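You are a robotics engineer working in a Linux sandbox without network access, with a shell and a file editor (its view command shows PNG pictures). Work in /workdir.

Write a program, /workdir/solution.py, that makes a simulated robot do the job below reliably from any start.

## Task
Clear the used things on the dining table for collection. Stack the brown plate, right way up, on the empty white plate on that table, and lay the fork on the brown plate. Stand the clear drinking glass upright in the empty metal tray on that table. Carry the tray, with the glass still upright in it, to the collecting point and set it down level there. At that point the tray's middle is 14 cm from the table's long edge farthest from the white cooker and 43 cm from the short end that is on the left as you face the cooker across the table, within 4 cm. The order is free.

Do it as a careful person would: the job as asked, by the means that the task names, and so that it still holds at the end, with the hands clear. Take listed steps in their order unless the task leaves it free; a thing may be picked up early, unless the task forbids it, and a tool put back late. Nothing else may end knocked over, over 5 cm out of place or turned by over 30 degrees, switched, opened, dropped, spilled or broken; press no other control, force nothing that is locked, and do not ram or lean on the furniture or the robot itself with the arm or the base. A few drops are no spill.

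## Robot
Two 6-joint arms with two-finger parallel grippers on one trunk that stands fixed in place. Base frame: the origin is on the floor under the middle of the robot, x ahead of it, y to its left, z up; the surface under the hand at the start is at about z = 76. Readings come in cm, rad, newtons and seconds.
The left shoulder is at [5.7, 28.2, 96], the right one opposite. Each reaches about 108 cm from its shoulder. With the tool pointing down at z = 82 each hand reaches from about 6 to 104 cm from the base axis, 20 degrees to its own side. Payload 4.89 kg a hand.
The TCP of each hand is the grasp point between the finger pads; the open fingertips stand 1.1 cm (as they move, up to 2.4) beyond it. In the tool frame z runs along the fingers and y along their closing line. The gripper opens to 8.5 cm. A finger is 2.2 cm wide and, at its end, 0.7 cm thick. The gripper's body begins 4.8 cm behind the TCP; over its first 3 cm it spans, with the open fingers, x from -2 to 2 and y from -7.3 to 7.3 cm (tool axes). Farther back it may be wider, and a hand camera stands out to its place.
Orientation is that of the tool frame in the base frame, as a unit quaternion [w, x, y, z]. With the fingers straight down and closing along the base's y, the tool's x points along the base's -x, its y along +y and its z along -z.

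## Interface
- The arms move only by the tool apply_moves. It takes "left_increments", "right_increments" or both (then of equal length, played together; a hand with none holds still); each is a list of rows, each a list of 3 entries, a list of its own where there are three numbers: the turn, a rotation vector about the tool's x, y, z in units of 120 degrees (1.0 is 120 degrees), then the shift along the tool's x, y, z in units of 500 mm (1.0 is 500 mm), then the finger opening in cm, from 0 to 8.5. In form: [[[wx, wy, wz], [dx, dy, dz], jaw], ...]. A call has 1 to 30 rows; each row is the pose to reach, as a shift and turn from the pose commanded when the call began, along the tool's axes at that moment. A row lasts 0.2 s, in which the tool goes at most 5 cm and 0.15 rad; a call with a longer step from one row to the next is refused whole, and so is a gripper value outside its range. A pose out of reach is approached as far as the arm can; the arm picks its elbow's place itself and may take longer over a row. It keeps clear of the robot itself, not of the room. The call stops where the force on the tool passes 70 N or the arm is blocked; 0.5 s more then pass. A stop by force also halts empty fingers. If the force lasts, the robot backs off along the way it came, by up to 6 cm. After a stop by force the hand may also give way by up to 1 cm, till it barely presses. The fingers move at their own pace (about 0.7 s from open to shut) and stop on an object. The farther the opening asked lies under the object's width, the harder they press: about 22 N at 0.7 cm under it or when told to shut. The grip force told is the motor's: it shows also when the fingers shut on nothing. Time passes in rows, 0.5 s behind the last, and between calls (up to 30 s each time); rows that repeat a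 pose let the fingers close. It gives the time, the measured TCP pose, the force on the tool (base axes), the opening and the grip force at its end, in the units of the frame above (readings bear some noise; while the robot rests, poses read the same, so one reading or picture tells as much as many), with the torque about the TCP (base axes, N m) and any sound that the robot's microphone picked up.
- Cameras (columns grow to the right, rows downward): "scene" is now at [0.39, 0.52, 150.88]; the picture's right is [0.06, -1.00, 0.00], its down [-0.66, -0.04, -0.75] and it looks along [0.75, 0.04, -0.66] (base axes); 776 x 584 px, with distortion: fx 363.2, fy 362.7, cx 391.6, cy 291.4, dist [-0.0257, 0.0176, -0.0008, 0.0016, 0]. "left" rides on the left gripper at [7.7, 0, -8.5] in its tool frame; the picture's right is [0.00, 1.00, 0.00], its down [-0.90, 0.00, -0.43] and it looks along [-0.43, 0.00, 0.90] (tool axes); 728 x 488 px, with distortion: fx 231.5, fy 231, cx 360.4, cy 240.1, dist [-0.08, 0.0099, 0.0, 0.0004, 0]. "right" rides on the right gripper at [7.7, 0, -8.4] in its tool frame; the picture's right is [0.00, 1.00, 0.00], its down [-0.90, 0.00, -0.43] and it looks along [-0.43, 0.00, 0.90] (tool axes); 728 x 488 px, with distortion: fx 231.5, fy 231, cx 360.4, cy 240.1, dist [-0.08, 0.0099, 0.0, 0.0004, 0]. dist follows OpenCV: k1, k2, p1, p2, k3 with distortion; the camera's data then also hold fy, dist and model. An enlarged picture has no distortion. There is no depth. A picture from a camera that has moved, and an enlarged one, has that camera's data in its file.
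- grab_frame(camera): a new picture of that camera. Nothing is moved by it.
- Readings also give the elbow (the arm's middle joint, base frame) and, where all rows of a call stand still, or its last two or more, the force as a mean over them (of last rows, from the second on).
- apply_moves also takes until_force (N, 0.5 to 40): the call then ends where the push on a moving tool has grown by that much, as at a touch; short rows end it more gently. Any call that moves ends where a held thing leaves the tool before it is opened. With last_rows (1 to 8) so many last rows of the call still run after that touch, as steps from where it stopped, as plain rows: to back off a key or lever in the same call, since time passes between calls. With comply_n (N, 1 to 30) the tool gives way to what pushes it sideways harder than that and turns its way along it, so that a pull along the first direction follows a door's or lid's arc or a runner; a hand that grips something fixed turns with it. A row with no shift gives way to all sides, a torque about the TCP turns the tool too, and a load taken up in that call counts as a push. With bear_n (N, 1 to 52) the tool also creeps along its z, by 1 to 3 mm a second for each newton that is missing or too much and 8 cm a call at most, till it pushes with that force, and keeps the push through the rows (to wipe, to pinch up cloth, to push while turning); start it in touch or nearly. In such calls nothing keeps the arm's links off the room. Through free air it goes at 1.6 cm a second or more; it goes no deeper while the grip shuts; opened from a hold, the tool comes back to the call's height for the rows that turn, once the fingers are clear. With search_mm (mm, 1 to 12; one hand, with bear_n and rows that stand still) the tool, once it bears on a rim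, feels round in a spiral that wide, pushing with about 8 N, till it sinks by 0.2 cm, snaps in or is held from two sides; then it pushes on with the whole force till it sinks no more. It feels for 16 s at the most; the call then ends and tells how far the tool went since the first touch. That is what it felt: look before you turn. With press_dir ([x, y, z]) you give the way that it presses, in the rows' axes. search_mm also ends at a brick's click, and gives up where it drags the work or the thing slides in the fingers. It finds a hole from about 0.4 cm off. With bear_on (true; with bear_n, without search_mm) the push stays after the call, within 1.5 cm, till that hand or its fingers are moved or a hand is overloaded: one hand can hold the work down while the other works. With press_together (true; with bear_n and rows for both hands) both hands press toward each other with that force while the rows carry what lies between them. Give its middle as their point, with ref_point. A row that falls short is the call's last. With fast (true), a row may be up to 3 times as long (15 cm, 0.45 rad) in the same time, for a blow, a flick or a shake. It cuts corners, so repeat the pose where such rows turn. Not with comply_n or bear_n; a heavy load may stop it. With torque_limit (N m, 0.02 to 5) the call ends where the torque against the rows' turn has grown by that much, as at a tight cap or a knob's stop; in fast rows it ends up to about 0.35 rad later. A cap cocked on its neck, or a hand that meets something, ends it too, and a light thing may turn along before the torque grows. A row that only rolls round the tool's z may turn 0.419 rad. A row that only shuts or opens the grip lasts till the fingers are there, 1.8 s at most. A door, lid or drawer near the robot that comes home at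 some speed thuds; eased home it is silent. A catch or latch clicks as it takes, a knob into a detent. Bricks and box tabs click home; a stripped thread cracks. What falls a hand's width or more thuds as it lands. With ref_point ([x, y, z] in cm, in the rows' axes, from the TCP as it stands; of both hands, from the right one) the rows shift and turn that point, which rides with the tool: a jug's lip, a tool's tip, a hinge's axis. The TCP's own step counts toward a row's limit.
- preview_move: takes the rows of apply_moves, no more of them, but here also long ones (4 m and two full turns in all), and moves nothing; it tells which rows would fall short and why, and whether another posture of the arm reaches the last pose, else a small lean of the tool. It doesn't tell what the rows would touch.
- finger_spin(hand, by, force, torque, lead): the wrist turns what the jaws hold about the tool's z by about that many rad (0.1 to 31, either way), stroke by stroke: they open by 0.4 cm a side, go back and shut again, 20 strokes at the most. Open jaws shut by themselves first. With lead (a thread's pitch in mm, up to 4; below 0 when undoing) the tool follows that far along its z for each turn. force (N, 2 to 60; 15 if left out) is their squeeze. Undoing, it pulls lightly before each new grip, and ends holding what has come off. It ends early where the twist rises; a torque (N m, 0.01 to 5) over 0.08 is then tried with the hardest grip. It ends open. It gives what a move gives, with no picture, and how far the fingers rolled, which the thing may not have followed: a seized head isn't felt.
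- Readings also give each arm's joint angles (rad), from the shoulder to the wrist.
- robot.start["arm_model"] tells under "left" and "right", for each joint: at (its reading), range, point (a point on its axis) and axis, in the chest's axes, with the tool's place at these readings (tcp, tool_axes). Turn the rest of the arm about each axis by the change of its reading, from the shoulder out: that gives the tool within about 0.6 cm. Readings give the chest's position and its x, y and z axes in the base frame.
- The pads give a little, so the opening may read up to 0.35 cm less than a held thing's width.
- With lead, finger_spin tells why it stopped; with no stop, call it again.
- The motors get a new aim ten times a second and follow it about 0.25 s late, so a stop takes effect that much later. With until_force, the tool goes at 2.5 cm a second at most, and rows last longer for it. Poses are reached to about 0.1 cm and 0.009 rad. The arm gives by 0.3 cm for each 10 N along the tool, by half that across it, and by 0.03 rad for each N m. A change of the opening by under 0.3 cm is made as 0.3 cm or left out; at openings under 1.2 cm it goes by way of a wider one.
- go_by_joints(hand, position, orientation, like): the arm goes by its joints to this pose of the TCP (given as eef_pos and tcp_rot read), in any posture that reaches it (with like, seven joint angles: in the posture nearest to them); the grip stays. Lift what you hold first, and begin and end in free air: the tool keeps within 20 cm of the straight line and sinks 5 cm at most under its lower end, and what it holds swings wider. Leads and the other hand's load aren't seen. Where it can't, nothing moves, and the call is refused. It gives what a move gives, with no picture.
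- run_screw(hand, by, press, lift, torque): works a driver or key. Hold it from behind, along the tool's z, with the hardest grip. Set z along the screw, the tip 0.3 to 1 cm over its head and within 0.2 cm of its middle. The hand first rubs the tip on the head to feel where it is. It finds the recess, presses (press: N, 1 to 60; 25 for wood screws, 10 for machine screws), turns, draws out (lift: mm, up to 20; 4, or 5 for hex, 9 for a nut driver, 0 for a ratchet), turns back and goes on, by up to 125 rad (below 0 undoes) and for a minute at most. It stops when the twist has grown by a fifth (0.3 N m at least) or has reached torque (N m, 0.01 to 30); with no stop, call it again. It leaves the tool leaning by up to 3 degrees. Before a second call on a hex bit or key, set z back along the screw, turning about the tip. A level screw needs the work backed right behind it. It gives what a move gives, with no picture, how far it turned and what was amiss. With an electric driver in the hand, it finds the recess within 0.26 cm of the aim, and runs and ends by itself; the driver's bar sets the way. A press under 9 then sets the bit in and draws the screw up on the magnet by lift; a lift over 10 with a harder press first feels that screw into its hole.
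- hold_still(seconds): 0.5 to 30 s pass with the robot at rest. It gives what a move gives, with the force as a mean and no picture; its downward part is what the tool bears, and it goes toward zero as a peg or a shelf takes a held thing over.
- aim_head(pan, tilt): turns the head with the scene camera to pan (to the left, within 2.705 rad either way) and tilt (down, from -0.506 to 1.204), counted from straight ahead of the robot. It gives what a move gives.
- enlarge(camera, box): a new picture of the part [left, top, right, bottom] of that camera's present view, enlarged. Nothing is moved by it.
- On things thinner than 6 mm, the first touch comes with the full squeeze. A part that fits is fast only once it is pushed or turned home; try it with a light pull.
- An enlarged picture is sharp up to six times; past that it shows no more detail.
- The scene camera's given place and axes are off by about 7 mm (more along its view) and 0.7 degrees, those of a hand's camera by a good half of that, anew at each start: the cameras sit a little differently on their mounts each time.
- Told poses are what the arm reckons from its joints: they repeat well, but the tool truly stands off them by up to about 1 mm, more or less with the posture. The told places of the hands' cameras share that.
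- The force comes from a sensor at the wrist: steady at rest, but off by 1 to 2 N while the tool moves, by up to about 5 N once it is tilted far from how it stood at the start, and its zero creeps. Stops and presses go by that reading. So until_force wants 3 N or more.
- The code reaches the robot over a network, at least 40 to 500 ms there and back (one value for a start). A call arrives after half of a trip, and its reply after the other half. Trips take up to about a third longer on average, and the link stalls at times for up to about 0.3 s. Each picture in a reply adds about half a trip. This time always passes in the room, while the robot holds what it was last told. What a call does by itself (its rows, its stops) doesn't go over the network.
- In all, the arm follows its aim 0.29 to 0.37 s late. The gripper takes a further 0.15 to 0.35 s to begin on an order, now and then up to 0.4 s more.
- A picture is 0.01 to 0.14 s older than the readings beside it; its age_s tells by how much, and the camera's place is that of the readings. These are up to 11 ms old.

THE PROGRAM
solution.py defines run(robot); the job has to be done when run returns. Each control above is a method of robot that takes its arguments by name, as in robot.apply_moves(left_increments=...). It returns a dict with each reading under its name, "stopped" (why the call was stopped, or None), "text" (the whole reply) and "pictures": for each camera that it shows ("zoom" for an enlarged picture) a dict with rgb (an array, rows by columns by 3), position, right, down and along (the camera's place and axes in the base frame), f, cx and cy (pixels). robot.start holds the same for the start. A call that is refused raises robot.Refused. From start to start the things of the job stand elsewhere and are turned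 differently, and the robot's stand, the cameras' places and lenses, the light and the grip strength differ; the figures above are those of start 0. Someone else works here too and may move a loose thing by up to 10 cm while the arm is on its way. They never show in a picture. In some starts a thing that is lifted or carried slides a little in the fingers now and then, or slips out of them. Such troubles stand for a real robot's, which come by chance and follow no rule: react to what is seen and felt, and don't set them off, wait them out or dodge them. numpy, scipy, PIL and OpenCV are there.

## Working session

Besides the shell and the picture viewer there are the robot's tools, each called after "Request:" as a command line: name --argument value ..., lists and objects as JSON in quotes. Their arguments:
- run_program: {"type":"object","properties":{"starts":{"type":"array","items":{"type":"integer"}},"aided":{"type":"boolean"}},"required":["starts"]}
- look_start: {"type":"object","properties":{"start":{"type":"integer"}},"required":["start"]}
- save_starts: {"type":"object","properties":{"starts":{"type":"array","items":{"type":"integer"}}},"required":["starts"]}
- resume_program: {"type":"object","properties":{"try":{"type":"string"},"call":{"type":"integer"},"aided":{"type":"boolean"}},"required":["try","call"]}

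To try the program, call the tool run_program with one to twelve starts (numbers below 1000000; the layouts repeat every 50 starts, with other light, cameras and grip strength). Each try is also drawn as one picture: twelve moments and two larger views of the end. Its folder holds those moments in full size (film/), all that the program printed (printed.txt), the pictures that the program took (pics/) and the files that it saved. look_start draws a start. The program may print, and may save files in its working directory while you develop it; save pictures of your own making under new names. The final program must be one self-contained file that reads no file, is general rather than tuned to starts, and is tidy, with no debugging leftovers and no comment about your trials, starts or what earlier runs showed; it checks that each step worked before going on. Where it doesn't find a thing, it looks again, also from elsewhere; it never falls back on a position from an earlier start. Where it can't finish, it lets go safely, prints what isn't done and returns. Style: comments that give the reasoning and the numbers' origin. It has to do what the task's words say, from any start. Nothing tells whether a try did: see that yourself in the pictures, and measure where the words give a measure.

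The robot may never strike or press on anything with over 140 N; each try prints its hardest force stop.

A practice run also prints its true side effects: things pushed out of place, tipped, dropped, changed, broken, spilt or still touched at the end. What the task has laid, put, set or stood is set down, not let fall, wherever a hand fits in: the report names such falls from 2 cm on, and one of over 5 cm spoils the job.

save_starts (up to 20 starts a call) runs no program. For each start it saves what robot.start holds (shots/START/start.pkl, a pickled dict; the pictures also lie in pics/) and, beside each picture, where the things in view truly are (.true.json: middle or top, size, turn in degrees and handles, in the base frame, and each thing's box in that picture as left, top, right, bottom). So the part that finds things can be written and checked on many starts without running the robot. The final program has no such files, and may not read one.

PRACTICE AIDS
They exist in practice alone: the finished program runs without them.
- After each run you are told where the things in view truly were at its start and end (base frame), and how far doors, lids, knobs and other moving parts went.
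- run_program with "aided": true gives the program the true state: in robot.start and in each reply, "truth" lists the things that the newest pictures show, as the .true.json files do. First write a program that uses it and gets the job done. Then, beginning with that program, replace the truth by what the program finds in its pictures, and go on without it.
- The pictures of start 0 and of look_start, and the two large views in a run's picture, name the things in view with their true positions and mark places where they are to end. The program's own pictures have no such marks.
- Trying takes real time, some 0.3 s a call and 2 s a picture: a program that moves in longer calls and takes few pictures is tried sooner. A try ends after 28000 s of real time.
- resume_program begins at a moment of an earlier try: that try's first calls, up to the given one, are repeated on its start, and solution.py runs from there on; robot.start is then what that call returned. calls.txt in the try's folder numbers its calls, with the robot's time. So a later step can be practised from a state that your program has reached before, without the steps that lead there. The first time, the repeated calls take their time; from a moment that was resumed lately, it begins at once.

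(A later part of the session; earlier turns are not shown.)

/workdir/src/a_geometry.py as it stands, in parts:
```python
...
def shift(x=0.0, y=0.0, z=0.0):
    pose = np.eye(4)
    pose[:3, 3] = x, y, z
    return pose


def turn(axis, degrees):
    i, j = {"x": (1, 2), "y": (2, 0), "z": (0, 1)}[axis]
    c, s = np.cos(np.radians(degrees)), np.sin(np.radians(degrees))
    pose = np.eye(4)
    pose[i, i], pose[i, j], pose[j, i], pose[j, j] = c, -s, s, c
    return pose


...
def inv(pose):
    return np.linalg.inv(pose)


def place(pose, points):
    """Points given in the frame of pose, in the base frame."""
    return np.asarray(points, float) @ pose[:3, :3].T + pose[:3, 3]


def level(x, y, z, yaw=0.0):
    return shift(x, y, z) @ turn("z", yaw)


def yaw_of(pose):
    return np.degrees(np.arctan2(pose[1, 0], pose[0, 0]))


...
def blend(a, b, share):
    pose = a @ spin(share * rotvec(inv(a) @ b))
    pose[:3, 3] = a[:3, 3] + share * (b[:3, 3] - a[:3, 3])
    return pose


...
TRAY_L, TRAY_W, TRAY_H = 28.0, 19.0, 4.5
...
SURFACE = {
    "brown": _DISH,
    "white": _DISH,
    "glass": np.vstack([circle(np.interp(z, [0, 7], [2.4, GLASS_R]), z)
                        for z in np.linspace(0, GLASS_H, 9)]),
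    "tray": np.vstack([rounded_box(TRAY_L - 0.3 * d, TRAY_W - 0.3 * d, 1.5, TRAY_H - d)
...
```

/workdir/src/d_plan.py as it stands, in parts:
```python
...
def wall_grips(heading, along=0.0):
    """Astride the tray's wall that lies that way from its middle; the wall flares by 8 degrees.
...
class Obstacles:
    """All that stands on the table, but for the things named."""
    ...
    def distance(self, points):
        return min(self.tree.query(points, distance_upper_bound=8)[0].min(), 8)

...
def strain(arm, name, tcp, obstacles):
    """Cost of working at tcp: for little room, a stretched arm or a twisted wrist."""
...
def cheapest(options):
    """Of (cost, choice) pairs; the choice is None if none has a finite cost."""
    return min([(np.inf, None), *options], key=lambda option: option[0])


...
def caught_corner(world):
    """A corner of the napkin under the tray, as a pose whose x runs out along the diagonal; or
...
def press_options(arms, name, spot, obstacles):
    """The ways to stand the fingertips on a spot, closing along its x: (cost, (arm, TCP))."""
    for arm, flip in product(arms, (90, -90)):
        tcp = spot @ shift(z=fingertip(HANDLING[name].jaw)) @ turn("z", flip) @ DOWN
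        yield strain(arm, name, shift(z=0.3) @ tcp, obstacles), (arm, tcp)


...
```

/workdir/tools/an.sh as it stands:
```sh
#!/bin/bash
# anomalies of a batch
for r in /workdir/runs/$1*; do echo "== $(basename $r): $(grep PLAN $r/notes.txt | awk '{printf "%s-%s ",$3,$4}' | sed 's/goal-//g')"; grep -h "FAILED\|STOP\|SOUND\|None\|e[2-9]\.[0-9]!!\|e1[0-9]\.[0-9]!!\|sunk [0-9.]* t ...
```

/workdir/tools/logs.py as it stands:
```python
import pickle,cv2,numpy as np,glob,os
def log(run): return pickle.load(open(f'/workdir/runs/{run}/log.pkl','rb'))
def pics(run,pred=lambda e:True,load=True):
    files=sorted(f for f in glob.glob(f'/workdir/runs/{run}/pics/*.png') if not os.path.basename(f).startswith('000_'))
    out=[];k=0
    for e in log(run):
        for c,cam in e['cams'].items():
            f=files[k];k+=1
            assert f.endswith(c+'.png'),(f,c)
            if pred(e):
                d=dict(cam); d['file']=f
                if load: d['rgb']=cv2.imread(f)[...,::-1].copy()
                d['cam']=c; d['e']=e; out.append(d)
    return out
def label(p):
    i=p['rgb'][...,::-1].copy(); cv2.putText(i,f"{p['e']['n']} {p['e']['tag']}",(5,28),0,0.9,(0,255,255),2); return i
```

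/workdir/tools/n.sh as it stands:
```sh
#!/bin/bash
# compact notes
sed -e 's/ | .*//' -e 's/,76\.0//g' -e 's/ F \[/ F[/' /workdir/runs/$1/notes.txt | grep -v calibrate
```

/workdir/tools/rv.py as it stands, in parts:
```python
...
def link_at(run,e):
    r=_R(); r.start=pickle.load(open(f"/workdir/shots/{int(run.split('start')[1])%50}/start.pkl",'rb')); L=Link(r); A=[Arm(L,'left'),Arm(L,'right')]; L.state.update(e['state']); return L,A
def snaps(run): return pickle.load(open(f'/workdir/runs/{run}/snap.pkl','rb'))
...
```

Request:
run_program --starts '[230,231,232,233,234,235,236,237,238,239,240,241]' --aided true

```text
start 230: the program ran to its end; ended at 637 s after 255 calls; force stops 0; side effects: none; picture: runs/035_start230/film.png
truly, at the start (base frame, cm): plate middle [59.6, 14.5, 77.4], turned -168.0 degrees; plate middle [86.0, 31.0, 77.4], turned -90.0 degrees; fork middle [65.6, -3.1, 76.4], turned -11.0 degrees; glass middle [86.0, 5.7, 80.7], turned -139.0 degrees; baking tin middle [68.9, -29.5, 78.3], turned -7.0 degrees; dinner place top [65.0, 35.0, 76.0], turned -90.0 degrees; green napkin middle [65.2, -43.1, 76.1], its own corners [[51.3, -32.4, 76.1], [54.2, -56.2, 76.1], [78.2, -53.5, 76.1], [75.3, -29.8, 76.6]], 100% lying open; mug middle [85.8, 47.5, 80.6], turned -60.0 degrees; bowl middle [94.0, -45.0, 79.1], turned -90.0 degrees
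truly, at the end (base frame, cm): plate middle [85.7, 31.3, 78.3], turned -140.0 degrees; plate middle [86.1, 31.2, 77.4], turned -92.0 degrees; fork middle [85.6, 31.2, 79.3], turned -15.0 degrees; glass middle [62.2, 26.5, 81.1], turned -42.0 degrees; baking tin middle [62.1, 26.9, 78.2], turned 90.0 degrees; dinner place top [65.0, 35.0, 76.0], turned -90.0 degrees; green napkin middle [65.0, -43.3, 76.2], its own corners [[51.6, -32.4, 76.1], [54.3, -56.1, 76.1], [78.2, -52.7, 76.1], [74.6, -32.1, 76.6]], 100% lying open; mug middle [85.8, 47.5, 80.6], turned -60.0 degrees
truly, parts that move: egg box lid turns from 0 (shut) to 150 (open) degrees: -0 at the start, -0 to -0 on the way, -0 at the end
Done.

start 231: the program ran to its end; ended at 329 s after 119 calls; force stops 0; side effects: none; picture: runs/035_start231/film.png
truly, at the start (base frame, cm): plate middle [65.0, 21.0, 77.4], turned -90.0 degrees; plate middle [91.0, 31.0, 77.4], turned -90.0 degrees; fork middle [74.6, -2.3, 76.4], turned 157.0 degrees; glass middle [83.7, 10.0, 80.7], turned 62.0 degrees; baking tin middle [63.1, -18.2, 78.2], turned 180.0 degrees; dinner place top [70.0, 35.0, 76.0], turned -90.0 degrees; mug middle [90.8, 47.5, 80.6], turned -60.0 degrees; green napkin middle [70.2, -43.1, 76.1], its own corners [[56.3, -32.5, 76.1], [59.2, -56.2, 76.1], [83.2, -53.5, 76.1], [80.3, -29.8, 76.6]], 100% lying open
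truly, at the end (base frame, cm): plate middle [90.6, 31.0, 78.3], turned -79.0 degrees; plate middle [91.0, 31.0, 77.4], turned -90.0 degrees; fork middle [90.2, 30.9, 79.3], turned 165.0 degrees; glass middle [67.2, 26.8, 81.1], turned 148.0 degrees; baking tin middle [67.2, 26.6, 78.2], turned -90.0 degrees; dinner place top [70.0, 35.0, 76.0], turned -90.0 degrees; green napkin middle [70.2, -43.1, 76.1], its own corners [[56.3, -32.5, 76.1], [59.2, -56.2, 76.1], [83.2, -53.5, 76.1], [80.3, -29.8, 76.6]], 100% lying open
Done.

start 232: the program ran to its end; ended at 287 s after 111 calls; force stops 0; side effects: none; picture: runs/035_start232/film.png
truly, at the start (base frame, cm): plate middle [60.0, 21.0, 77.4], turned -90.0 degrees; plate middle [86.0, 31.0, 77.4], turned -90.0 degrees; fork middle [73.5, 5.1, 76.4], turned -2.0 degrees; glass middle [80.9, -14.7, 80.7], turned -100.0 degrees; baking tin middle [60.9, -18.4, 78.2], turned 179.0 degrees; dinner place top [65.0, 35.0, 76.0], turned -90.0 degrees; green napkin middle [65.2, -43.1, 76.1], its own corners [[51.3, -32.4, 76.1], [54.2, -56.2, 76.1], [78.2, -53.5, 76.1], [75.3, -29.8, 76.6]], 100% lying open; bowl middle [94.0, -45.0, 79.1], turned -90.0 degrees
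truly, at the end (base frame, cm): plate middle [85.6, 30.9, 78.3], turned -63.0 degrees; plate middle [86.0, 31.0, 77.4], turned -90.0 degrees; fork middle [85.6, 30.9, 79.3], turned 0.0 degrees; glass middle [62.1, 26.9, 81.1], turned -10.0 degrees; baking tin middle [62.1, 27.4, 78.2], turned -90.0 degrees; dinner place top [65.0, 35.0, 76.0], turned -90.0 degrees; green napkin middle [65.2, -43.1, 76.1], its own corners [[51.3, -32.4, 76.1], [54.2, -56.2, 76.1], [78.2, -53.5, 76.1], [75.3, -29.8, 76.6]], 100% lying open; mug middle [85.8, 47.5, 80.6], turned -60.0 degrees
Done.

start 233: the program ran to its end; ended at 641 s after 242 calls; force stops 0; side effects: napkin was pushed out of place; picture: runs/035_start233/film.png
truly, at the start (base frame, cm): plate middle [65.8, 23.9, 77.4], turned 174.0 degrees; plate middle [91.0, 26.0, 77.4], turned -90.0 degrees; fork middle [70.7, 0.9, 76.4], turned 174.0 degrees; glass middle [90.4, -0.9, 80.7], turned -167.0 degrees; baking tin middle [75.6, -24.0, 78.3], turned 106.0 degrees; dinner place top [70.0, 30.0, 76.0], turned -90.0 degrees; mug middle [90.8, 42.5, 80.6], turned -60.0 degrees
truly, at the end (base frame, cm): plate middle [90.6, 26.0, 78.3], turned 170.0 degrees; plate middle [91.0, 26.0, 77.4], turned -90.0 degrees; fork middle [90.2, 25.9, 79.2], turned 165.0 degrees; glass middle [67.5, 21.5, 81.2], turned 137.0 degrees; baking tin middle [67.3, 21.7, 78.3], turned 90.0 degrees; dinner place top [70.0, 30.0, 76.0], turned -90.0 degrees
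truly, parts that move: egg box lid turns from 0 (shut) to 150 (open) degrees: -0 at the start, -0 to -0 on the way, -0 at the end
Not done: the napkin is not back in its place

start 234: the program ran to its end; ended at 638 s after 244 calls; force stops 0; side effects: none; picture: runs/035_start234/film.png
truly, at the start (base frame, cm): plate middle [64.5, 23.7, 77.4], turned -108.0 degrees; plate middle [91.0, 26.0, 77.4], turned -90.0 degrees; fork middle [69.0, -1.1, 76.4], turned -90.0 degrees; glass middle [76.9, -6.0, 80.7], turned 33.0 degrees; baking tin middle [69.4, -33.3, 78.3], turned 174.0 degrees; dinner place top [70.0, 30.0, 76.0], turned -90.0 degrees; mug middle [90.8, 42.5, 80.6], turned -60.0 degrees; green napkin middle [70.2, -48.1, 76.1], its own corners [[56.3, -37.5, 76.1], [59.2, -61.2, 76.1], [83.2, -58.5, 76.1], [80.3, -34.8, 76.6]], 100% lying open
truly, at the end (base frame, cm): plate middle [90.6, 26.0, 78.3], turned -96.0 degrees; plate middle [91.0, 26.0, 77.4], turned -90.0 degrees; fork middle [90.3, 25.8, 79.3], turned -45.0 degrees; glass middle [67.2, 22.1, 81.1], turned -48.0 degrees; baking tin middle [67.1, 22.2, 78.2], turned 90.0 degrees; dinner place top [70.0, 30.0, 76.0], turned -90.0 degrees; green napkin middle [70.4, -48.2, 76.1], its own corners [[56.9, -37.4, 76.1], [59.5, -61.1, 76.1], [83.4, -58.1, 76.1], [79.8, -35.4, 76.1]], 100% lying open
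truly, parts that move: egg box lid turns from 0 (shut) to 150 (open) degrees: -0 at the start, -0 to -0 on the way, -0 at the end
Done.

start 235: the program ran to its end; ended at 505 s after 195 calls; force stops 0; side effects: none; picture: runs/035_start235/film.png
truly, at the start (base frame, cm): plate middle [60.0, 11.0, 77.4], turned -90.0 degrees; plate middle [86.0, 21.0, 77.4], turned -90.0 degrees; fork middle [72.0, -4.8, 76.4], turned -171.0 degrees; glass middle [86.0, 4.5, 80.7], turned 3.0 degrees; baking tin middle [72.8, -32.9, 78.3], turned 98.0 degrees; dinner place top [65.0, 25.0, 76.0], turned -90.0 degrees; green napkin middle [65.2, -53.1, 76.1], its own corners [[51.3, -42.4, 76.1], [54.2, -66.2, 76.1], [78.2, -63.5, 76.1], [75.3, -39.8, 76.6]], 100% lying open
truly, at the end (base frame, cm): plate middle [85.9, 21.0, 78.3], turned -59.0 degrees; plate middle [86.0, 21.0, 77.4], turned -90.0 degrees; fork middle [85.9, 21.0, 79.3], turned -180.0 degrees; glass middle [62.3, 17.4, 81.1], turned -69.0 degrees; baking tin middle [62.3, 17.3, 78.2], turned 91.0 degrees; dinner place top [65.0, 25.0, 76.0], turned -90.0 degrees; green napkin middle [65.0, -53.0, 76.1], its own corners [[51.2, -42.6, 76.1], [54.6, -66.2, 76.1], [78.4, -62.3, 76.1], [74.5, -40.0, 76.6]], 100% lying open; mug middle [85.8, 37.5, 80.6], turned -60.0 degrees
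truly, parts that move: egg box lid turns from 0 (shut) to 150 (open) degrees: -0 at the start, -0 to -0 on the way, -0 at the end
Done.

start 236: the program ran to its end; ended at 258 s after 111 calls; force stops 0; side effects: none; picture: runs/035_start236/film.png
truly, at the start (base frame, cm): plate middle [55.0, 16.0, 77.4], turned -90.0 degrees; plate middle [81.0, 26.0, 77.4], turned -90.0 degrees; fork middle [60.5, -1.8, 76.4], turned -23.0 degrees; glass middle [80.3, -9.2, 80.7], turned -137.0 degrees; baking tin middle [56.9, -29.2, 78.3], turned -71.0 degrees; dinner place top [60.0, 30.0, 76.0], turned -90.0 degrees; mug middle [80.8, 42.5, 80.6], turned -60.0 degrees; green napkin middle [60.2, -48.1, 76.1], its own corners [[46.3, -37.5, 76.1], [49.2, -61.2, 76.1], [73.2, -58.5, 76.1], [70.3, -34.8, 76.6]], 100% lying open
truly, at the end (base frame, cm): plate middle [80.6, 26.1, 78.3], turned -63.0 degrees; plate middle [81.0, 26.0, 77.4], turned -90.0 degrees; fork middle [80.8, 26.0, 79.3], turned -15.0 degrees; glass middle [57.4, 21.8, 81.1], turned 22.0 degrees; baking tin middle [57.3, 22.0, 78.2], turned 90.0 degrees; dinner place top [60.0, 30.0, 76.0], turned -90.0 degrees; green napkin middle [60.2, -48.1, 76.1], its own corners [[46.3, -37.4, 76.1], [49.2, -61.2, 76.1], [73.2, -58.5, 76.1], [70.3, -34.8, 76.6]], 100% lying open; mug middle [80.8, 42.5, 80.6], turned -60.0 degrees
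Done.

start 237: the program ran to its end; ended at 280 s after 111 calls; force stops 0; side effects: none; picture: runs/035_start237/film.png
truly, at the start (base frame, cm): plate middle [60.0, 11.0, 77.4], turned -90.0 degrees; plate middle [86.0, 21.0, 77.4], turned -90.0 degrees; fork middle [70.0, -11.7, 76.4], turned -12.0 degrees; glass middle [88.3, -0.1, 80.7], turned 112.0 degrees; baking tin middle [58.7, -38.8, 78.3], turned 8.0 degrees; dinner place top [65.0, 25.0, 76.0], turned -90.0 degrees; mug middle [85.8, 37.5, 80.6], turned -60.0 degrees; green napkin middle [65.2, -53.1, 76.0], its own corners [[51.3, -42.4, 76.0], [54.2, -66.2, 76.1], [78.2, -63.5, 76.1], [75.4, -39.8, 76.3]], 100% lying open
truly, at the end (base frame, cm): plate middle [85.8, 20.9, 78.3], turned -60.0 degrees; plate middle [86.0, 21.0, 77.4], turned -90.0 degrees; fork middle [85.7, 20.7, 79.3], turned -15.0 degrees; glass middle [62.8, 16.8, 81.1], turned 13.0 degrees; baking tin middle [62.4, 16.8, 78.2], turned -90.0 degrees; dinner place top [65.0, 25.0, 76.0], turned -90.0 degrees; green napkin middle [65.2, -53.1, 76.1], its own corners [[51.3, -42.4, 76.1], [54.2, -66.2, 76.1], [78.2, -63.5, 76.1], [75.3, -39.8, 76.6]], 100% lying open; mug middle [85.8, 37.5, 80.6], turned -60.0 degrees
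Done.

start 238: the program ran to its end; ended at 307 s after 119 calls; force stops 0; side effects: none; picture: runs/035_start238/film.png
truly, at the start (base frame, cm): plate middle [55.0, 21.0, 77.4], turned -90.0 degrees; plate middle [81.0, 31.0, 77.4], turned -90.0 degrees; fork middle [65.0, 3.3, 76.4], turned -168.0 degrees; glass middle [81.1, -8.0, 80.7], turned -74.0 degrees; baking tin middle [57.0, -20.0, 78.3], turned -90.0 degrees; dinner place top [60.0, 35.0, 76.0], turned -90.0 degrees; mug middle [80.8, 47.5, 80.6], turned -60.0 degrees; green napkin middle [60.2, -43.1, 76.1], its own corners [[46.3, -32.4, 76.1], [49.2, -56.2, 76.1], [73.2, -53.5, 76.1], [70.3, -29.8, 76.6]], 100% lying open; milk jug middle [101.1, -25.1, 83.5], turned -120.0 degrees
truly, at the end (base frame, cm): plate middle [81.0, 30.8, 78.3], turned -59.0 degrees; plate middle [81.1, 31.0, 77.4], turned -91.0 degrees; fork middle [80.7, 30.7, 79.3], turned 180.0 degrees; glass middle [57.2, 26.8, 81.1], turned -73.0 degrees; baking tin middle [57.2, 26.6, 78.2], turned -90.0 degrees; dinner place top [60.0, 35.0, 76.0], turned -90.0 degrees; green napkin middle [60.2, -43.1, 76.1], its own corners [[46.3, -32.4, 76.1], [49.2, -56.2, 76.1], [73.2, -53.5, 76.1], [70.3, -29.8, 76.6]], 100% lying open; mug middle [80.8, 47.5, 80.6], turned -60.0 degrees
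Done.

start 239: the program ran to its end; ended at 384 s after 163 calls; force stops 0; side effects: none; picture: runs/035_start239/film.png
truly, at the start (base frame, cm): plate middle [58.4, 29.2, 77.4], turned 114.0 degrees; plate middle [86.0, 31.0, 77.4], turned -90.0 degrees; fork middle [68.7, 2.1, 76.4], turned 13.0 degrees; glass middle [87.1, 5.6, 80.7], turned 133.0 degrees; baking tin middle [73.6, -24.5, 78.3], turned 85.0 degrees; dinner place top [65.0, 35.0, 76.0], turned -90.0 degrees; mug middle [85.8, 47.5, 80.6], turned -60.0 degrees; green napkin middle [65.2, -43.1, 76.1], its own corners [[51.3, -32.4, 76.1], [54.2, -56.2, 76.1], [78.2, -53.5, 76.1], [75.3, -29.8, 76.6]], 100% lying open
truly, at the end (base frame, cm): plate middle [85.7, 31.0, 78.3], turned 141.0 degrees; plate middle [86.0, 31.0, 77.4], turned -90.0 degrees; fork middle [85.7, 30.8, 79.2], turned -1.0 degrees; glass middle [62.4, 26.9, 81.1], turned 76.0 degrees; baking tin middle [62.4, 26.9, 78.2], turned 90.0 degrees; dinner place top [65.0, 35.0, 76.0], turned -90.0 degrees; green napkin middle [65.1, -43.1, 76.1], its own corners [[51.6, -32.5, 76.1], [54.5, -56.2, 76.1], [78.3, -52.9, 76.1], [75.0, -30.7, 76.6]], 100% lying open; mug middle [85.8, 47.5, 80.6], turned -60.0 degrees
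truly, parts that move: egg box lid turns from 0 (shut) to 150 (open) degrees: -0 at the start, -0 to -0 on the way, -0 at the end
Done.

start 240: the program ran to its end; ended at 413 s after 172 calls; force stops 0; side effects: none; picture: runs/035_start240/film.png
truly, at the start (base frame, cm): plate middle [67.2, 24.4, 77.4], turned -87.0 degrees; plate middle [91.0, 26.0, 77.4], turned -90.0 degrees; fork middle [69.1, -1.9, 76.4], turned 175.0 degrees; glass middle [87.9, 8.1, 80.7], turned 111.0 degrees; baking tin middle [75.8, -29.2, 78.3], turned 108.0 degrees; dinner place top [70.0, 30.0, 76.0], turned -90.0 degrees; mug middle [90.8, 42.5, 80.6], turned -60.0 degrees; green napkin middle [70.2, -48.1, 76.1], its own corners [[56.3, -37.5, 76.1], [59.2, -61.2, 76.1], [83.2, -58.5, 76.1], [80.3, -34.8, 76.6]], 100% lying open
truly, at the end (base frame, cm): plate middle [91.0, 26.0, 78.3], turned -88.0 degrees; plate middle [91.0, 26.0, 77.4], turned -90.0 degrees; fork middle [90.7, 25.9, 79.2], turned 165.0 degrees; glass middle [67.4, 21.7, 81.1], turned 40.0 degrees; baking tin middle [67.3, 21.6, 78.2], turned 90.0 degrees; dinner place top [70.0, 30.0, 76.0], turned -90.0 degrees; green napkin middle [70.2, -48.0, 76.1], its own corners [[56.5, -37.3, 76.1], [59.5, -61.0, 76.1], [83.4, -57.8, 76.1], [79.9, -35.5, 76.6]], 100% lying open
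truly, parts that move: egg box lid turns from 0 (shut) to 150 (open) degrees: -0 at the start, -0 to -0 on the way, -0 at the end
Done.

start 241: the program ran to its end; ended at 303 s after 125 calls; force stops 0; side effects: none; picture: runs/035_start241/film.png
truly, at the start (base frame, cm): plate middle [57.4, 5.3, 77.4], turned 91.0 degrees; plate middle [86.0, 21.0, 77.4], turned -90.0 degrees; fork middle [77.2, -12.5, 76.4], turned 9.0 degrees; glass middle [87.5, 0.0, 80.7], turned 5.0 degrees; baking tin middle [65.9, -32.4, 78.3], turned 76.0 degrees; dinner place top [65.0, 25.0, 76.0], turned -90.0 degrees; mug middle [85.8, 37.5, 80.6], turned -60.0 degrees
truly, at the end (base frame, cm): plate middle [86.1, 20.9, 78.3], turned 121.0 degrees; plate middle [86.0, 21.0, 77.4], turned -90.0 degrees; fork middle [86.0, 20.9, 79.3], turned 0.0 degrees; glass middle [63.2, 16.9, 81.1], turned 10.0 degrees; baking tin middle [62.7, 16.5, 78.2], turned 90.0 degrees; dinner place top [65.0, 25.0, 76.0], turned -90.0 degrees; green napkin middle [65.2, -53.1, 76.1], its own corners [[51.3, -42.4, 76.1], [54.2, -66.2, 76.1], [78.2, -63.5, 76.1], [75.3, -39.8, 76.6]], 100% lying open; mug middle [85.8, 37.5, 80.6], turned -60.0 degrees
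Done.
```

```bash
cd /workdir; tools/an.sh 035; tools/n.sh 035_start233 | sed -E 's/brown\([^)]*\)e[0-9.!]* white\([^)]*\)e[0-9.!]* //; s/fork\([^)]*\)e[0-9.!]* //' | cut -c1-150 | grep -v "held\|close brown\|close white"
```

```text
== 035_start230: seat-tray pull-tray glass brown fork stopover-glass stopover-glass seat-tray pull-tray glass tray napkin 
[80]   carry FAILED gap 6.47 F [-1.9, 9.5, 25.0] h6.1
[81]   carry FAILED gap 6.47 F [-0.2, -1.3, -0.8] h6.7
[136]   approach FAILED
[152]   sunk 2.0 true 2.0
== 035_start231: glass glass brown fork tray 
[31]   approach FAILED
== 035_start232: glass brown fork tray 
== 035_start233: seat-tray brown fork stopover-glass glass stopover-glass glass glass stopover-glass glass tray 
[153]   approach FAILED
[209]   sunk 1.1 true 0.9
== 035_start234: brown fork stopover-glass seat-tray pull-tray seat-tray seat-tray pull-tray glass tray napkin 
[120]   STOP stopped in row 15 (left hand): the held thing left the tool; the commanded pose is now the measured one
[181]   STOP stopped in row 8 (left hand): the held thing left the tool; the commanded pose is now the measured one
== 035_start235: seat-tray pull-tray brown brown fork pull-tray glass tray napkin 
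[58]   STOP stopped in row 21 (left hand): the held thing left the tool; the commanded pose is now the measured one
[73]   approach FAILED
== 035_start236: glass brown fork tray 
== 035_start237: glass brown fork tray 
== 035_start238: glass brown brown fork tray 
[53]   approach FAILED
== 035_start239: seat-tray pull-tray glass brown fork tray napkin 
== 035_start240: seat-tray pull-tray glass brown fork tray napkin 
[28] SURVEY 10s glassNone 
== 035_start241: glass brown fork tray tray 
[100]   STOP stopped in row 12 (right hand): the held thing left the tool; the commanded pose is now the measured one
[100]   carry FAILED gap 0.00 F [-0.4, -0.2, 0.7] h3.0
[23] corner (53.2,64.6 y0) co1.19
[28] SURVEY 10s tray(75.8,-23.9 y-73)e0.2 glass(90.5,-0.9)e0.1 napkin(70.4,-47.9 y6)e0.3
[28]  plan pull tray none 0s
[28] PLAN seat tray right lean 8 to (85.7,-27.8) turn 41 2s
[31]   close tray (75.7,-23.8 y-73)e0.2 moved 0.1 tr0.95
[33]   take True gap 0.29 F[-0.9, -0.1, 0.2] short 0.07
[36]   carry True gap 0.29 F[-0.5, 0.2, -2.6] h1.2
[38]   set_down True gap 0.29 F[-0.7, 0.1, -1.9] dz 0.21
[46] SURVEY 10s tray(86.1,-27.8 y-32)e0.4 glass(90.5,-0.9)e0.1 napkin(72.3,-47.4 y-3)e0.3
[46]  plan pull tray none 0s
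[46]  plan seat tray none 1s
[46] PLAN goal brown left lean 58 to (91.0,25.9) turn -0 3s
[51]   take True gap 0.60 F[-0.5, -2.9, 2.5] short 0.15
[58]   carry True gap 0.40 F[-0.6, -1.7, -4.0] h4.2
[60]   set_down True gap 0.44 F[-1.6, 0.3, 1.1] dz 0.12
[68] SURVEY 10s tray(86.1,-27.8 y-32)e0.4 glass(90.5,-0.9)e0.1 napkin(72.3,-47.4 y-3)e0.3
[68]  plan pull tray none 0s
[68]  plan seat tray none 1s
[68] PLAN goal fork left lean 0 to (90.4,25.8) turn -9 1s
[71]   close fork (70.8,0.8 y175)e0.1 moved 0.3 fo1.26 fo0.30
[73]   take True gap 1.40 F[-0.2, 0.0, -0.3] short 0.08
[78]   carry True gap 1.40 F[0.1, -0.5, -0.6] h5.4
[80]   set_down True gap 1.40 F[0.2, 0.2, 0.7] dz 0.12
[88] SURVEY 10s tray(86.1,-27.8 y-32)e0.4 glass(90.5,-0.9)e0.1 napkin(72.3,-47.4 y-3)e0.3
[88]  plan pull tray none 0s
[88]  plan seat tray none 1s
[88] PLAN stopover glass right lean 15 to (67.2,12.6) turn 0 6s
[91]   close glass (90.3,-0.6)e0.3 moved 0.3 gl0.99 gl0.00
[93]   take True gap 6.76 F[-0.3, 0.2, -0.2] short 0.04
[96]   sunk 0.0 true 0.0
[98]   sunk 0.0 true -0.0
[98]   carry True gap 6.76 F[-0.2, -0.2, -1.8] h2.0
[100]   set_down True gap 6.76 F[-0.2, 0.3, 0.9] dz 0.06
[108] SURVEY 10s tray(86.1,-27.8 y-32)e0.4 glass(67.1,12.6)e0.1 napkin(72.3,-47.4 y-3)e0.3
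[108]  plan pull tray none 0s
[108]  plan seat tray none 1s
[108]  plan pull tray none 0s
[108]  plan seat tray none 1s
[108] PLAN goal glass right lean 15 to (86.1,-27.8) turn 0 2s
[111]   close glass (67.1,12.9)e0.2 moved 0.3 gl1.08 gl0.00
[113]   take True gap 6.44 F[-0.9, -0.1, -0.1] short 0.03
[116]   sunk 0.0 true 0.1
[117]   close tray (85.6,-27.6 y-32)e0.2 moved 0.5 tr1.02
[119]   sunk 0.0 true 0.1
[120]   close tray (85.8,-27.6 y-32)e0.2 moved 0.3 tr1.30
[120]   carry True gap 6.44 F[-0.5, 0.1, -1.3] h6.0
[122]   set_down True gap 6.44 F[-0.4, 0.2, 0.7] dz 0.06
[130] SURVEY 9s tray(85.8,-27.8 y-32)e0.1 glass(86.2,-27.7,76.4)e0.1 napkin(72.2,-47.4 y-3)e0.2
[130] PLAN stopover glass right lean 15 to (67.2,12.6) turn 0 6s
[133]   close glass (85.9,-27.6,76.4)e0.3 moved 0.3 gl0.96 gl1.25
[135]   take True gap 6.44 F[-1.0, 0.2, -0.2] short 0.08
[138]   sunk 0.0 true 0.1
[140]   sunk 0.0 true 0.1
[140]   carry True gap 6.44 F[-0.7, 0.1, -0.9] h6.0
[142]   set_down True gap 6.44 F[-1.4, -0.5, 0.9] dz 0.10
[150] SURVEY 9s tray(85.8,-27.8 y-32)e0.1 glass(67.4,12.5)e0.1 napkin(72.2,-47.4 y-3)e0.2
[150]  plan pull tray none 0s
[150]  plan seat tray none 1s
[150]  plan pull tray none 0s
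[150]  plan seat tray none 1s
[150] PLAN goal glass right lean 15 to (85.8,-27.8) turn -0 2s
[153]   close glass (73.3,13.5)e0.3 moved 6.0 gl0.74 gl0.00
[153]   approach FAILED
[159] SURVEY 10s tray(85.8,-27.8 y-32)e0.1 glass(73.5,13.3)e0.0 napkin(72.2,-47.4 y-3)e0.2
[159]  plan pull tray none 0s
[159]  plan seat tray none 1s
[159]  plan pull tray none 0s
[159]  plan seat tray none 1s
[159] PLAN goal glass right lean 15 to (85.8,-27.8) turn -0 2s
[162]   close glass (73.4,13.6)e0.3 moved 0.3 gl1.06 gl0.00
[164]   take True gap 6.44 F[-1.2, 0.1, 0.0] short 0.07
[167]   sunk 0.0 true 0.0
[168]   close tray (85.8,-27.7 y-32)e0.1 moved 0.1 tr1.01
[170]   sunk 0.8 true 0.6
[171]   close tray (85.7,-27.7 y-32)e0.1 moved 0.2 tr1.30
[171]   carry True gap 6.44 F[-0.9, 0.3, -1.3] h6.0
[173]   set_down True gap 6.44 F[-0.9, 0.6, 0.4] dz 0.55
[181] SURVEY 10s tray(85.8,-27.8 y-32)e0.1 glass(86.1,-27.6,76.4)e0.1 napkin(72.2,-47.4 y-3)e0.2
[181] PLAN stopover glass right lean 15 to (67.2,12.6) turn 0 7s
[184]   close glass (85.8,-27.4,76.4)e0.3 moved 0.3 gl0.95 gl1.26
[186]   take True gap 6.44 F[-0.7, 0.0, 0.5] short 0.08
[189]   sunk 0.0 true 0.1
[191]   sunk 0.0 true 0.1
[191]   carry True gap 6.44 F[-0.7, -0.4, -1.8] h6.0
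[193]   set_down True gap 6.44 F[-0.6, -0.3, 0.5] dz 0.07
[201] SURVEY 10s tray(85.8,-27.8 y-32)e0.1 glass(67.4,12.7)e0.1 napkin(72.2,-47.4 y-3)e0.2
[201]  plan pull tray none 0s
[201]  plan seat tray none 1s
[201]  plan pull tray none 0s
[201]  plan seat tray none 1s
[201] PLAN goal glass right lean 15 to (85.8,-27.8) turn 0 2s
[204]   close glass (67.3,13.0)e0.3 moved 0.3 gl1.09 gl0.00
[206]   take True gap 6.44 F[-0.7, 0.0, 0.5] short 0.03
[209]   sunk 1.1 true 0.9
[210]   close tray (85.7,-27.7 y-32)e0.1 moved 0.2 tr1.02
[212]   sunk 0.0 true -0.2
[213]   close tray (85.7,-27.7 y-32)e0.1 moved 0.2 tr1.32
[213]   carry True gap 6.44 F[-0.5, 0.3, -1.5] h6.0
[215]   set_down True gap 6.44 F[-0.3, 0.1, 0.8] dz 0.76
[223] SURVEY 10s tray(85.8,-27.8 y-32)e0.1 glass(86.1,-27.6,76.4)e0.2 napkin(72.2,-47.4 y-3)e0.2
[223] PLAN goal tray right lean 8 to (67.2,21.6) turn -58 0s
[226]   close tray (85.7,-27.7 y-32)e0.1 moved 0.1 tr1.22
[228]   take True gap 0.29 F[-0.7, 0.0, 0.1] short 0.10
[232]   carry True gap 0.33 F[-0.7, -0.1, -3.5] h3.0
[234]   set_down True gap 0.29 F[-1.0, -0.3, -0.7] dz 0.55
[242] SURVEY 10s tray(67.5,21.6 y-90)e0.3 glass(67.6,21.4,76.4)e0.1 napkin(58.9,4.2 y39)e53.4!!
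[242]  plan goal napkin none 0s
[242]  plan goal napkin none 0s
```

```bash
cd /workdir && tools/n.sh 035_start230 | sed -E 's/brown\([^)]*\)e[0-9.!]* white\([^)]*\)e[0-9.!]* //; s/fork\([^)]*\)e[0-9.!]* //' | cut -c1-150 | grep -v "held\|close brown\|close white" | sed -n 1,32p; python3 - <<'E'
import sys; sys.path.insert(0,'tools')
from rv import *
L=log('035_start230')
for e in L[72:88]:
    s=e['state']; print(e['n'],e['control'],e['tag'],e['kw'],round(s['clock'],1),s['right_eef_pos'],s['right_finger_gap'],s['right_force'],s['right_moment'],s['right_joint angles'])
print(L[79]['text'])
E
```

```text
[23] corner (48.2,70.0 y-0) co1.34
[28] SURVEY 10s tray(68.8,-29.5 y-7)e0.1 glass(86.2,5.6)e0.2 napkin(64.9,-43.1 y6)e0.3
[28]  plan pull tray none 0s
[28] PLAN seat tray right lean 8 to (80.9,-23.5) turn -32 2s
[31]   close tray (68.8,-29.5 y-7)e0.1 moved 0.1 tr1.14
[33]   take True gap 0.26 F[-0.9, 0.7, 0.4] short 0.08
[36]   carry True gap 0.26 F[0.0, 0.0, -2.1] h1.2
[38]   set_down True gap 0.26 F[0.1, -0.3, -1.0] dz -0.15
[46] SURVEY 11s tray(81.0,-23.7 y-39)e0.2 glass(86.2,5.6)e0.2 napkin(65.2,-42.9 y5)e0.2
[46] PLAN pull tray left lean 31 to (86.4,-17.1) turn -0 0s
[49]   close tray (80.9,-23.7 y-39)e0.2 moved 0.0 tr1.19
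[51]   take True gap 0.26 F[-0.2, 2.2, 1.4] short 0.02
[62]   pulled gap 0.26 F[-0.1, 2.8, 0.7] to go 1.1
[70] SURVEY 10s tray(87.1,-16.5 y-40)e0.2 glass(86.2,5.6)e0.2 napkin(66.9,-40.9 y5)e0.1
[70] PLAN goal glass right lean 15 to (87.1,-16.5) turn 0 2s
[73]   close glass (86.2,5.8)e0.2 moved 0.2 gl0.97 gl0.11
[75]   take True gap 6.73 F[-0.5, -1.4, 0.8] short 0.08
[78]   sunk 0.0 true 3.8
[79]   close tray (87.0,-16.5 y-39)e0.1 moved 0.2 tr1.08
[80]   carry FAILED gap 6.47 F[-1.9, 9.5, 25.0] h6.1
[81]   carry FAILED gap 6.47 F[-0.2, -1.3, -0.8] h6.7
[90] SURVEY 10s tray(80.9,-27.4 y-15)e0.2 glass(90.2,-11.9)e0.1 napkin(66.9,-40.9 y5)e1.1!!
[90]  plan pull tray none 0s
[90]  plan seat tray none 1s
[90] PLAN goal brown left lean 58 to (86.2,31.0) turn 30 2s
[95]   take True gap 0.49 F[-1.2, 1.4, 6.2] short 0.22
[102]   carry True gap 0.36 F[0.1, 3.6, -1.6] h4.2
[104]   set_down True gap 0.36 F[-1.2, 3.2, 2.9] dz 0.10
[112] SURVEY 9s tray(80.9,-27.4 y-15)e0.2 glass(90.2,-11.9)e0.1 napkin(66.9,-41.0 y5)e1.1!!
[112]  plan pull tray none 0s
[112]  plan seat tray none 1s
[112] PLAN goal fork left lean 0 to (85.7,31.2) turn -5 1s
73 enlarge close:glass {'camera': 'right', 'box': [207, 57, 564, 362]} 186.8 [84.95, 4.8, 88.89] 8.48 [0.2, -1.1, 0.2] [0.13, 0.04, 0.04] [0.38, 1.031, 0.0, 0.749, 2.04, 1.538, -0.131]
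74 apply_moves take {'right_increments': 14, 'until_force': 6} 190.9 [86.25, 5.81, 83.61] 8.48 [-0.3, -1.0, 0.6] [0.11, -0.02, 0.01] [0.384, 1.131, 0.0, 0.688, 2.08, 1.538, -0.127]
75 apply_moves take {'right_increments': 5} 193.3 [86.24, 5.82, 83.63] 6.73 [-0.5, -1.4, 0.8] [0.15, -0.06, 0.02] [0.384, 1.131, 0.0, 0.689, 2.08, 1.538, -0.127]
76 apply_moves None {'right_increments': 6} 196.2 [86.14, 5.83, 87.3] 6.47 [0.2, -1.1, -0.4] [0.12, 0.01, 0.02] [0.386, 1.098, 0.0, 0.66, 2.018, 1.539, -0.126]
77 apply_moves carry {'right_increments': 6} 198.2 [86.41, -0.24, 89.68] 6.47 [-0.2, 0.0, -0.9] [0.12, -0.11, 0.01] [0.318, 0.984, 0.0, 0.819, 2.061, 1.52, -0.192]
78 grab_frame sunk_glass:right {'camera': 'right'} 198.2 [86.41, -0.24, 89.68] 6.47 [-0.2, 0.0, -0.9] [0.12, -0.11, 0.01] [0.318, 0.984, 0.0, 0.819, 2.061, 1.52, -0.192]
79 enlarge close:tray {'camera': 'scene', 'box': [355, 199, 556, 321]} 198.2 [86.41, -0.24, 89.68] 6.47 [-0.2, 0.0, -0.9] [0.12, -0.11, 0.01] [0.318, 0.984, 0.0, 0.819, 2.061, 1.52, -0.192]
80 apply_moves carry {'right_increments': 10} 202.2 [87.15, -16.16, 87.25] 6.47 [-1.9, 9.5, 25.0] [0.6, 0.18, -0.05] [0.115, 0.857, 0.0, 1.133, 2.243, 1.449, -0.394]
81 apply_moves carry {'right_increments': 6} 204.5 [90.2, -12.3, 88.54] 6.47 [-0.2, -1.3, -0.8] [0.15, -0.03, 0.02] [0.164, 0.956, 0.0, 0.899, 2.1, 1.484, -0.349]
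82 apply_moves None {'right_increments': 20, 'until_force': 4} 206.6 [90.17, -12.29, 87.21] 6.47 [0.0, -0.4, 1.1] [0.01, 0.03, 0.02] [0.164, 0.967, 0.0, 0.913, 2.126, 1.484, -0.349]
83 apply_moves let_go {'right_increments': 5} 208.7 [90.17, -12.29, 87.21] 8.48 [0.0, -0.2, 0.4] [0.0, 0.01, 0.0] [0.164, 0.967, 0.0, 0.913, 2.126, 1.484, -0.349]
84 apply_moves let_go {'right_increments': 9} 211.3 [88.94, -12.92, 92.51] 8.48 [-0.2, -0.5, 0.1] [0.06, -0.03, 0.0] [0.159, 0.885, 0.0, 0.929, 2.059, 1.484, -0.354]
85 apply_moves None {'right_increments': 5} 213.0 [88.93, -12.91, 99.49] 8.48 [0.5, -0.6, -0.3] [0.07, 0.05, 0.0] [0.161, 0.848, 0.0, 0.815, 1.909, 1.484, -0.354]
86 apply_moves travel {'right_increments': 13} 216.4 [57.95, -45.91, 112.26] 8.48 [0.0, 0.2, 0.5] [-0.02, 0.01, 0.0] [-0.335, 0.03, 0.0, 1.592, 1.62, 1.571, -0.333]
87 grab_frame survey {'camera': 'scene'} 216.4 [57.95, -45.91, 112.26] 8.48 [0.0, 0.2, 0.5] [-0.02, 0.01, 0.0] [-0.335, 0.03, 0.0, 1.592, 1.62, 1.571, -0.333]
88 enlarge survey {'camera': 'scene', 'box': [94, 216, 332, 380]} 216.4 [57.95, -45.91, 112.26] 8.48 [0.0, 0.2, 0.5] [-0.02, 0.01, 0.0] [-0.335, 0.03, 0.0, 1.592, 1.62, 1.571, -0.333]
clock: 202.2
left_eef_pos: [57.76, 45.92, 112.04]
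left_tcp_rot: [-0.001, -0.002, 1.0, -0.001]
left_force: [-0.2, 0.9, 0.3]
left_moment: [-0.11, -0.01, 0.01]
left_finger_gap: 8.51
left_grasp_force: 0.1
left_joint angles: [-0.335, 0.028, 0.0, 1.6, 1.625, 1.571, -0.333]
left_elbow: [7.3, 41.69, 138.51]
right_eef_pos: [87.15, -16.16, 87.25]
right_tcp_rot: [0.134, -0.256, 0.956, 0.042]
right_force: [-1.9, 9.5, 25.0]
right_moment: [0.6, 0.18, -0.05]
right_finger_gap: 6.47
right_grasp_force: 40.5
right_joint angles: [0.115, 0.857, 0.0, 1.133, 2.243, 1.449, -0.394]
right_elbow: [37.8, -37.58, 123.8]
right joints allow a turn about the tool's z of: [3.316, -2.618]
chest position: [-0.07, 0.04, 95.99]
chest axes: [[1.0, 0.0, 0.0008], [0.0, 1.0, -0.0004], [-0.0008, 0.0004, 1.0]]
head pan, tilt: [0.002, 0.799]
```

View /workdir/runs/035_start230/film.png

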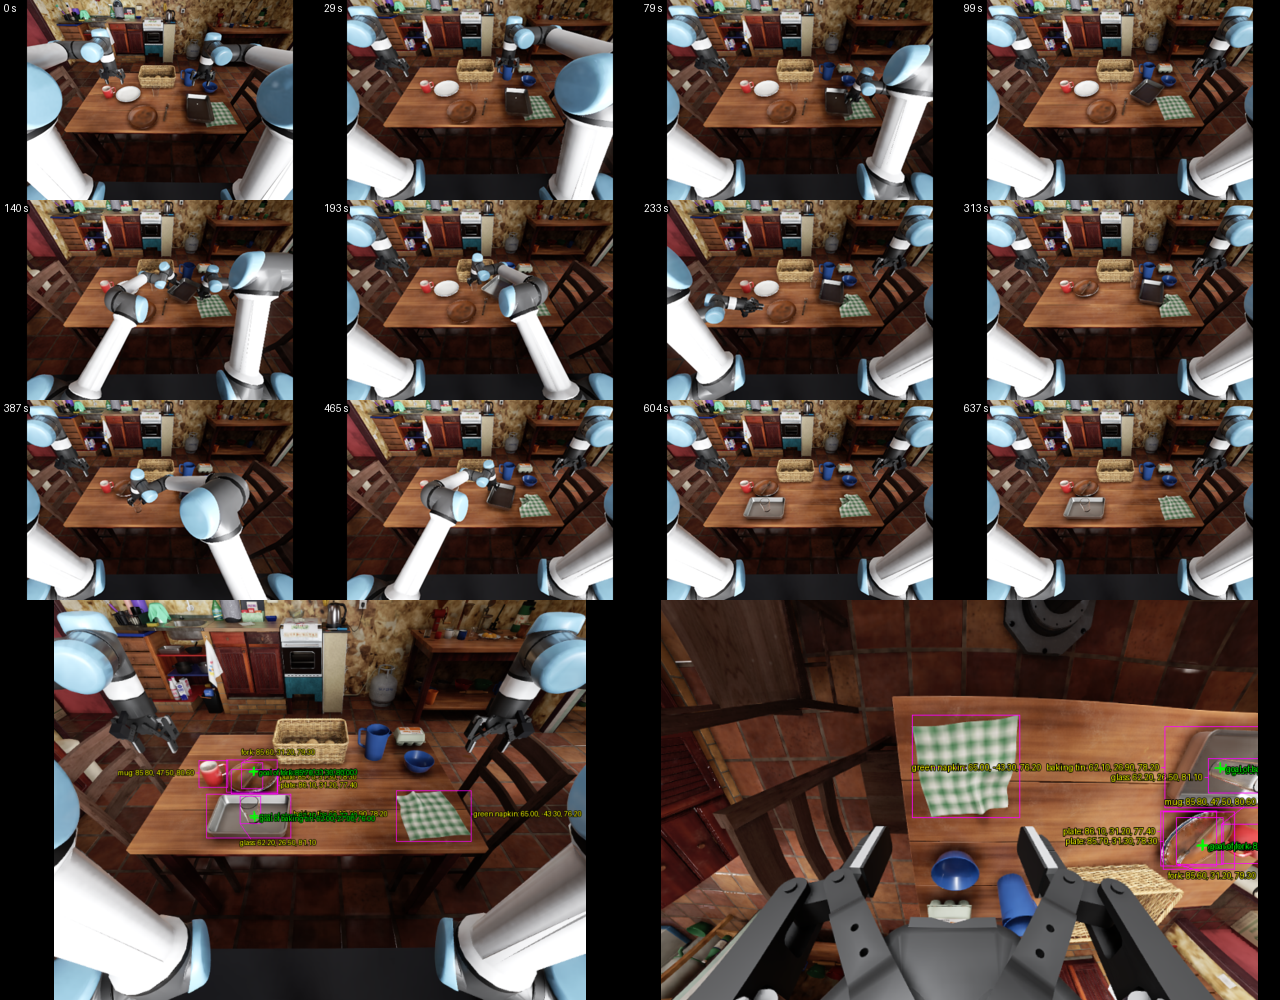

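```bash
cd /workdir && cat > /tmp/t9.py <<'E'
import sys,os; sys.path.insert(0,'/workdir/tools')
from rv import *
run='035_start233'; S=snaps(run); L=log(run)
for s in S[:2]+S[4:5]:
    w=s['world']; A=link_at(run,L[s['n']-1])[1]; c=caught_corner(w)
    print(s['n'],'corner',np.round(c[:2,3],1),round(yaw_of(c)),'tray',np.round(w['tray'][:2,3],1),round(yaw_of(w['tray'])))
    def why(tray):
      out=[]
      for heading in (0,90,180,270):
        half, across = (TRAY_W / 2, TRAY_L / 2) if heading % 180 else (TRAY_L / 2, TRAY_W / 2)
        way = tray @ turn("z", heading); local = inv(way) @ c
        depth, along, askew = half + local[0, 3], local[1, 3], abs(yaw_of(local))
        if askew>46: continue
        ww={**w,'tray':tray}
        goal = way @ shift(depth + 7) @ turn("z", -heading)
        around, with_tray = Obstacles(ww, without=["tray"]), Obstacles(ww)
        room = min(around.distance(place(pose, SURFACE["tray"])) for pose in (blend(tray, goal, 0.5), goal))
        pin_cost, pin = cheapest(press_options(A, "pin", way @ shift(-half - 4.8, along), with_tray))
        st=[(min(strain(A[0],'tray',tray@g,around),99),min(strain(A[0],'tray',goal@g,around),99)) for _,g in wall_grips(heading,along)]
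        out.append(f'h{heading} depth {depth:.1f} along {along:.1f} askew {yaw_of(local):.0f} room {room:.1f} pin {pin_cost:.1f} strain {np.round(min(st,key=sum),1)}')
      return out
    print(why(w['tray']))
    if s['n']!=S[1]['n']:
      for askew in (-21,0,14,21,28):
        for along in (0,6,-6):
            print('   ',askew,why(c@turn('z',askew)@level(TRAY_W/2-1.2,along,0,90)))
E
python3 /tmp/t9.py
```

```text
28 corner [ 81.2 -34.8] 51 tray [ 75.8 -23.9] -73
['h90 depth 11.6 along -12.0 askew 34 room 0.8 pin 1.2 strain [99 99]']
    -21 ['h270 depth 1.2 along 0.0 askew 21 room 0.2 pin 1.2 strain [99 99]']
    -21 ['h270 depth 1.2 along -6.0 askew 21 room 1.1 pin 1.2 strain [99 99]']
    -21 ['h270 depth 1.2 along 6.0 askew 21 room 0.1 pin 1.2 strain [99 99]']
    0 ['h270 depth 1.2 along 0.0 askew 0 room 2.9 pin 1.1 strain [99 99]']
    0 ['h270 depth 1.2 along -6.0 askew 0 room 2.9 pin 1.1 strain [99 99]']
    0 ['h270 depth 1.2 along 6.0 askew 0 room 0.1 pin 1.1 strain [99 99]']
    14 ['h270 depth 1.2 along -0.0 askew -14 room 0.8 pin 1.1 strain [ 0.8 99. ]']
    14 ['h270 depth 1.2 along -6.0 askew -14 room 3.7 pin 1.1 strain [ 0.8 99. ]']
    14 ['h270 depth 1.2 along 6.0 askew -14 room 0.8 pin 1.1 strain [ 0.8 99. ]']
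    21 ['h270 depth 1.2 along 0.0 askew -21 room 1.2 pin 1.1 strain [ 0.4 99. ]']
    21 ['h270 depth 1.2 along -6.0 askew -21 room 5.0 pin 1.1 strain [ 0.4 99. ]']
    21 ['h270 depth 1.2 along 6.0 askew -21 room 0.1 pin 1.1 strain [ 0.4 99. ]']
    28 ['h270 depth 1.2 along 0.0 askew -28 room 3.5 pin 1.1 strain [0.4 0.8]']
    28 ['h270 depth 1.2 along -6.0 askew -28 room 6.1 pin 1.1 strain [0.4 0.8]']
    28 ['h270 depth 1.2 along 6.0 askew -28 room 0.1 pin 1.1 strain [0.4 0.8]']
46 corner [ 84.9 -36.1] 42 tray [ 86.1 -27.8] -32
['h90 depth 1.9 along -3.4 askew -16 room 1.1 pin 1.1 strain [99 99]']
108 corner [ 84.9 -36.1] 42 tray [ 86.1 -27.8] -32
['h90 depth 1.9 along -3.4 askew -16 room 1.2 pin 1.1 strain [99 99]']
    -21 ['h270 depth 1.2 along 0.0 askew 21 room 0.2 pin 1.2 strain [99 99]']
    -21 ['h270 depth 1.2 along -6.0 askew 21 room 0.1 pin 1.2 strain [99 99]']
    -21 ['h270 depth 1.2 along 6.0 askew 21 room 0.1 pin 1.2 strain [99 99]']
    0 ['h270 depth 1.2 along 0.0 askew 0 room 0.0 pin 1.1 strain [99 99]']
    0 ['h270 depth 1.2 along -6.0 askew 0 room 1.6 pin 1.1 strain [99 99]']
    0 ['h270 depth 1.2 along 6.0 askew 0 room 0.1 pin 1.1 strain [99 99]']
    14 ['h270 depth 1.2 along 0.0 askew -14 room 1.4 pin 1.1 strain [99 99]']
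    14 ['h270 depth 1.2 along -6.0 askew -14 room 1.3 pin 1.1 strain [99 99]']
    14 ['h270 depth 1.2 along 6.0 askew -14 room 0.0 pin 1.1 strain [99 99]']
    21 ['h270 depth 1.2 along 0.0 askew -21 room 0.7 pin 1.1 strain [99 99]']
    21 ['h270 depth 1.2 along -6.0 askew -21 room 1.0 pin 1.1 strain [99 99]']
    21 ['h270 depth 1.2 along 6.0 askew -21 room 0.1 pin 1.1 strain [99 99]']
    28 ['h270 depth 1.2 along -0.0 askew -28 room 0.2 pin 1.1 strain [2.2 1.3]']
    28 ['h270 depth 1.2 along -6.0 askew -28 room 2.4 pin 1.1 strain [2.2 1.3]']
    28 ['h270 depth 1.2 along 6.0 askew -28 room 0.2 pin 1.1 strain [2.2 1.3]']
```

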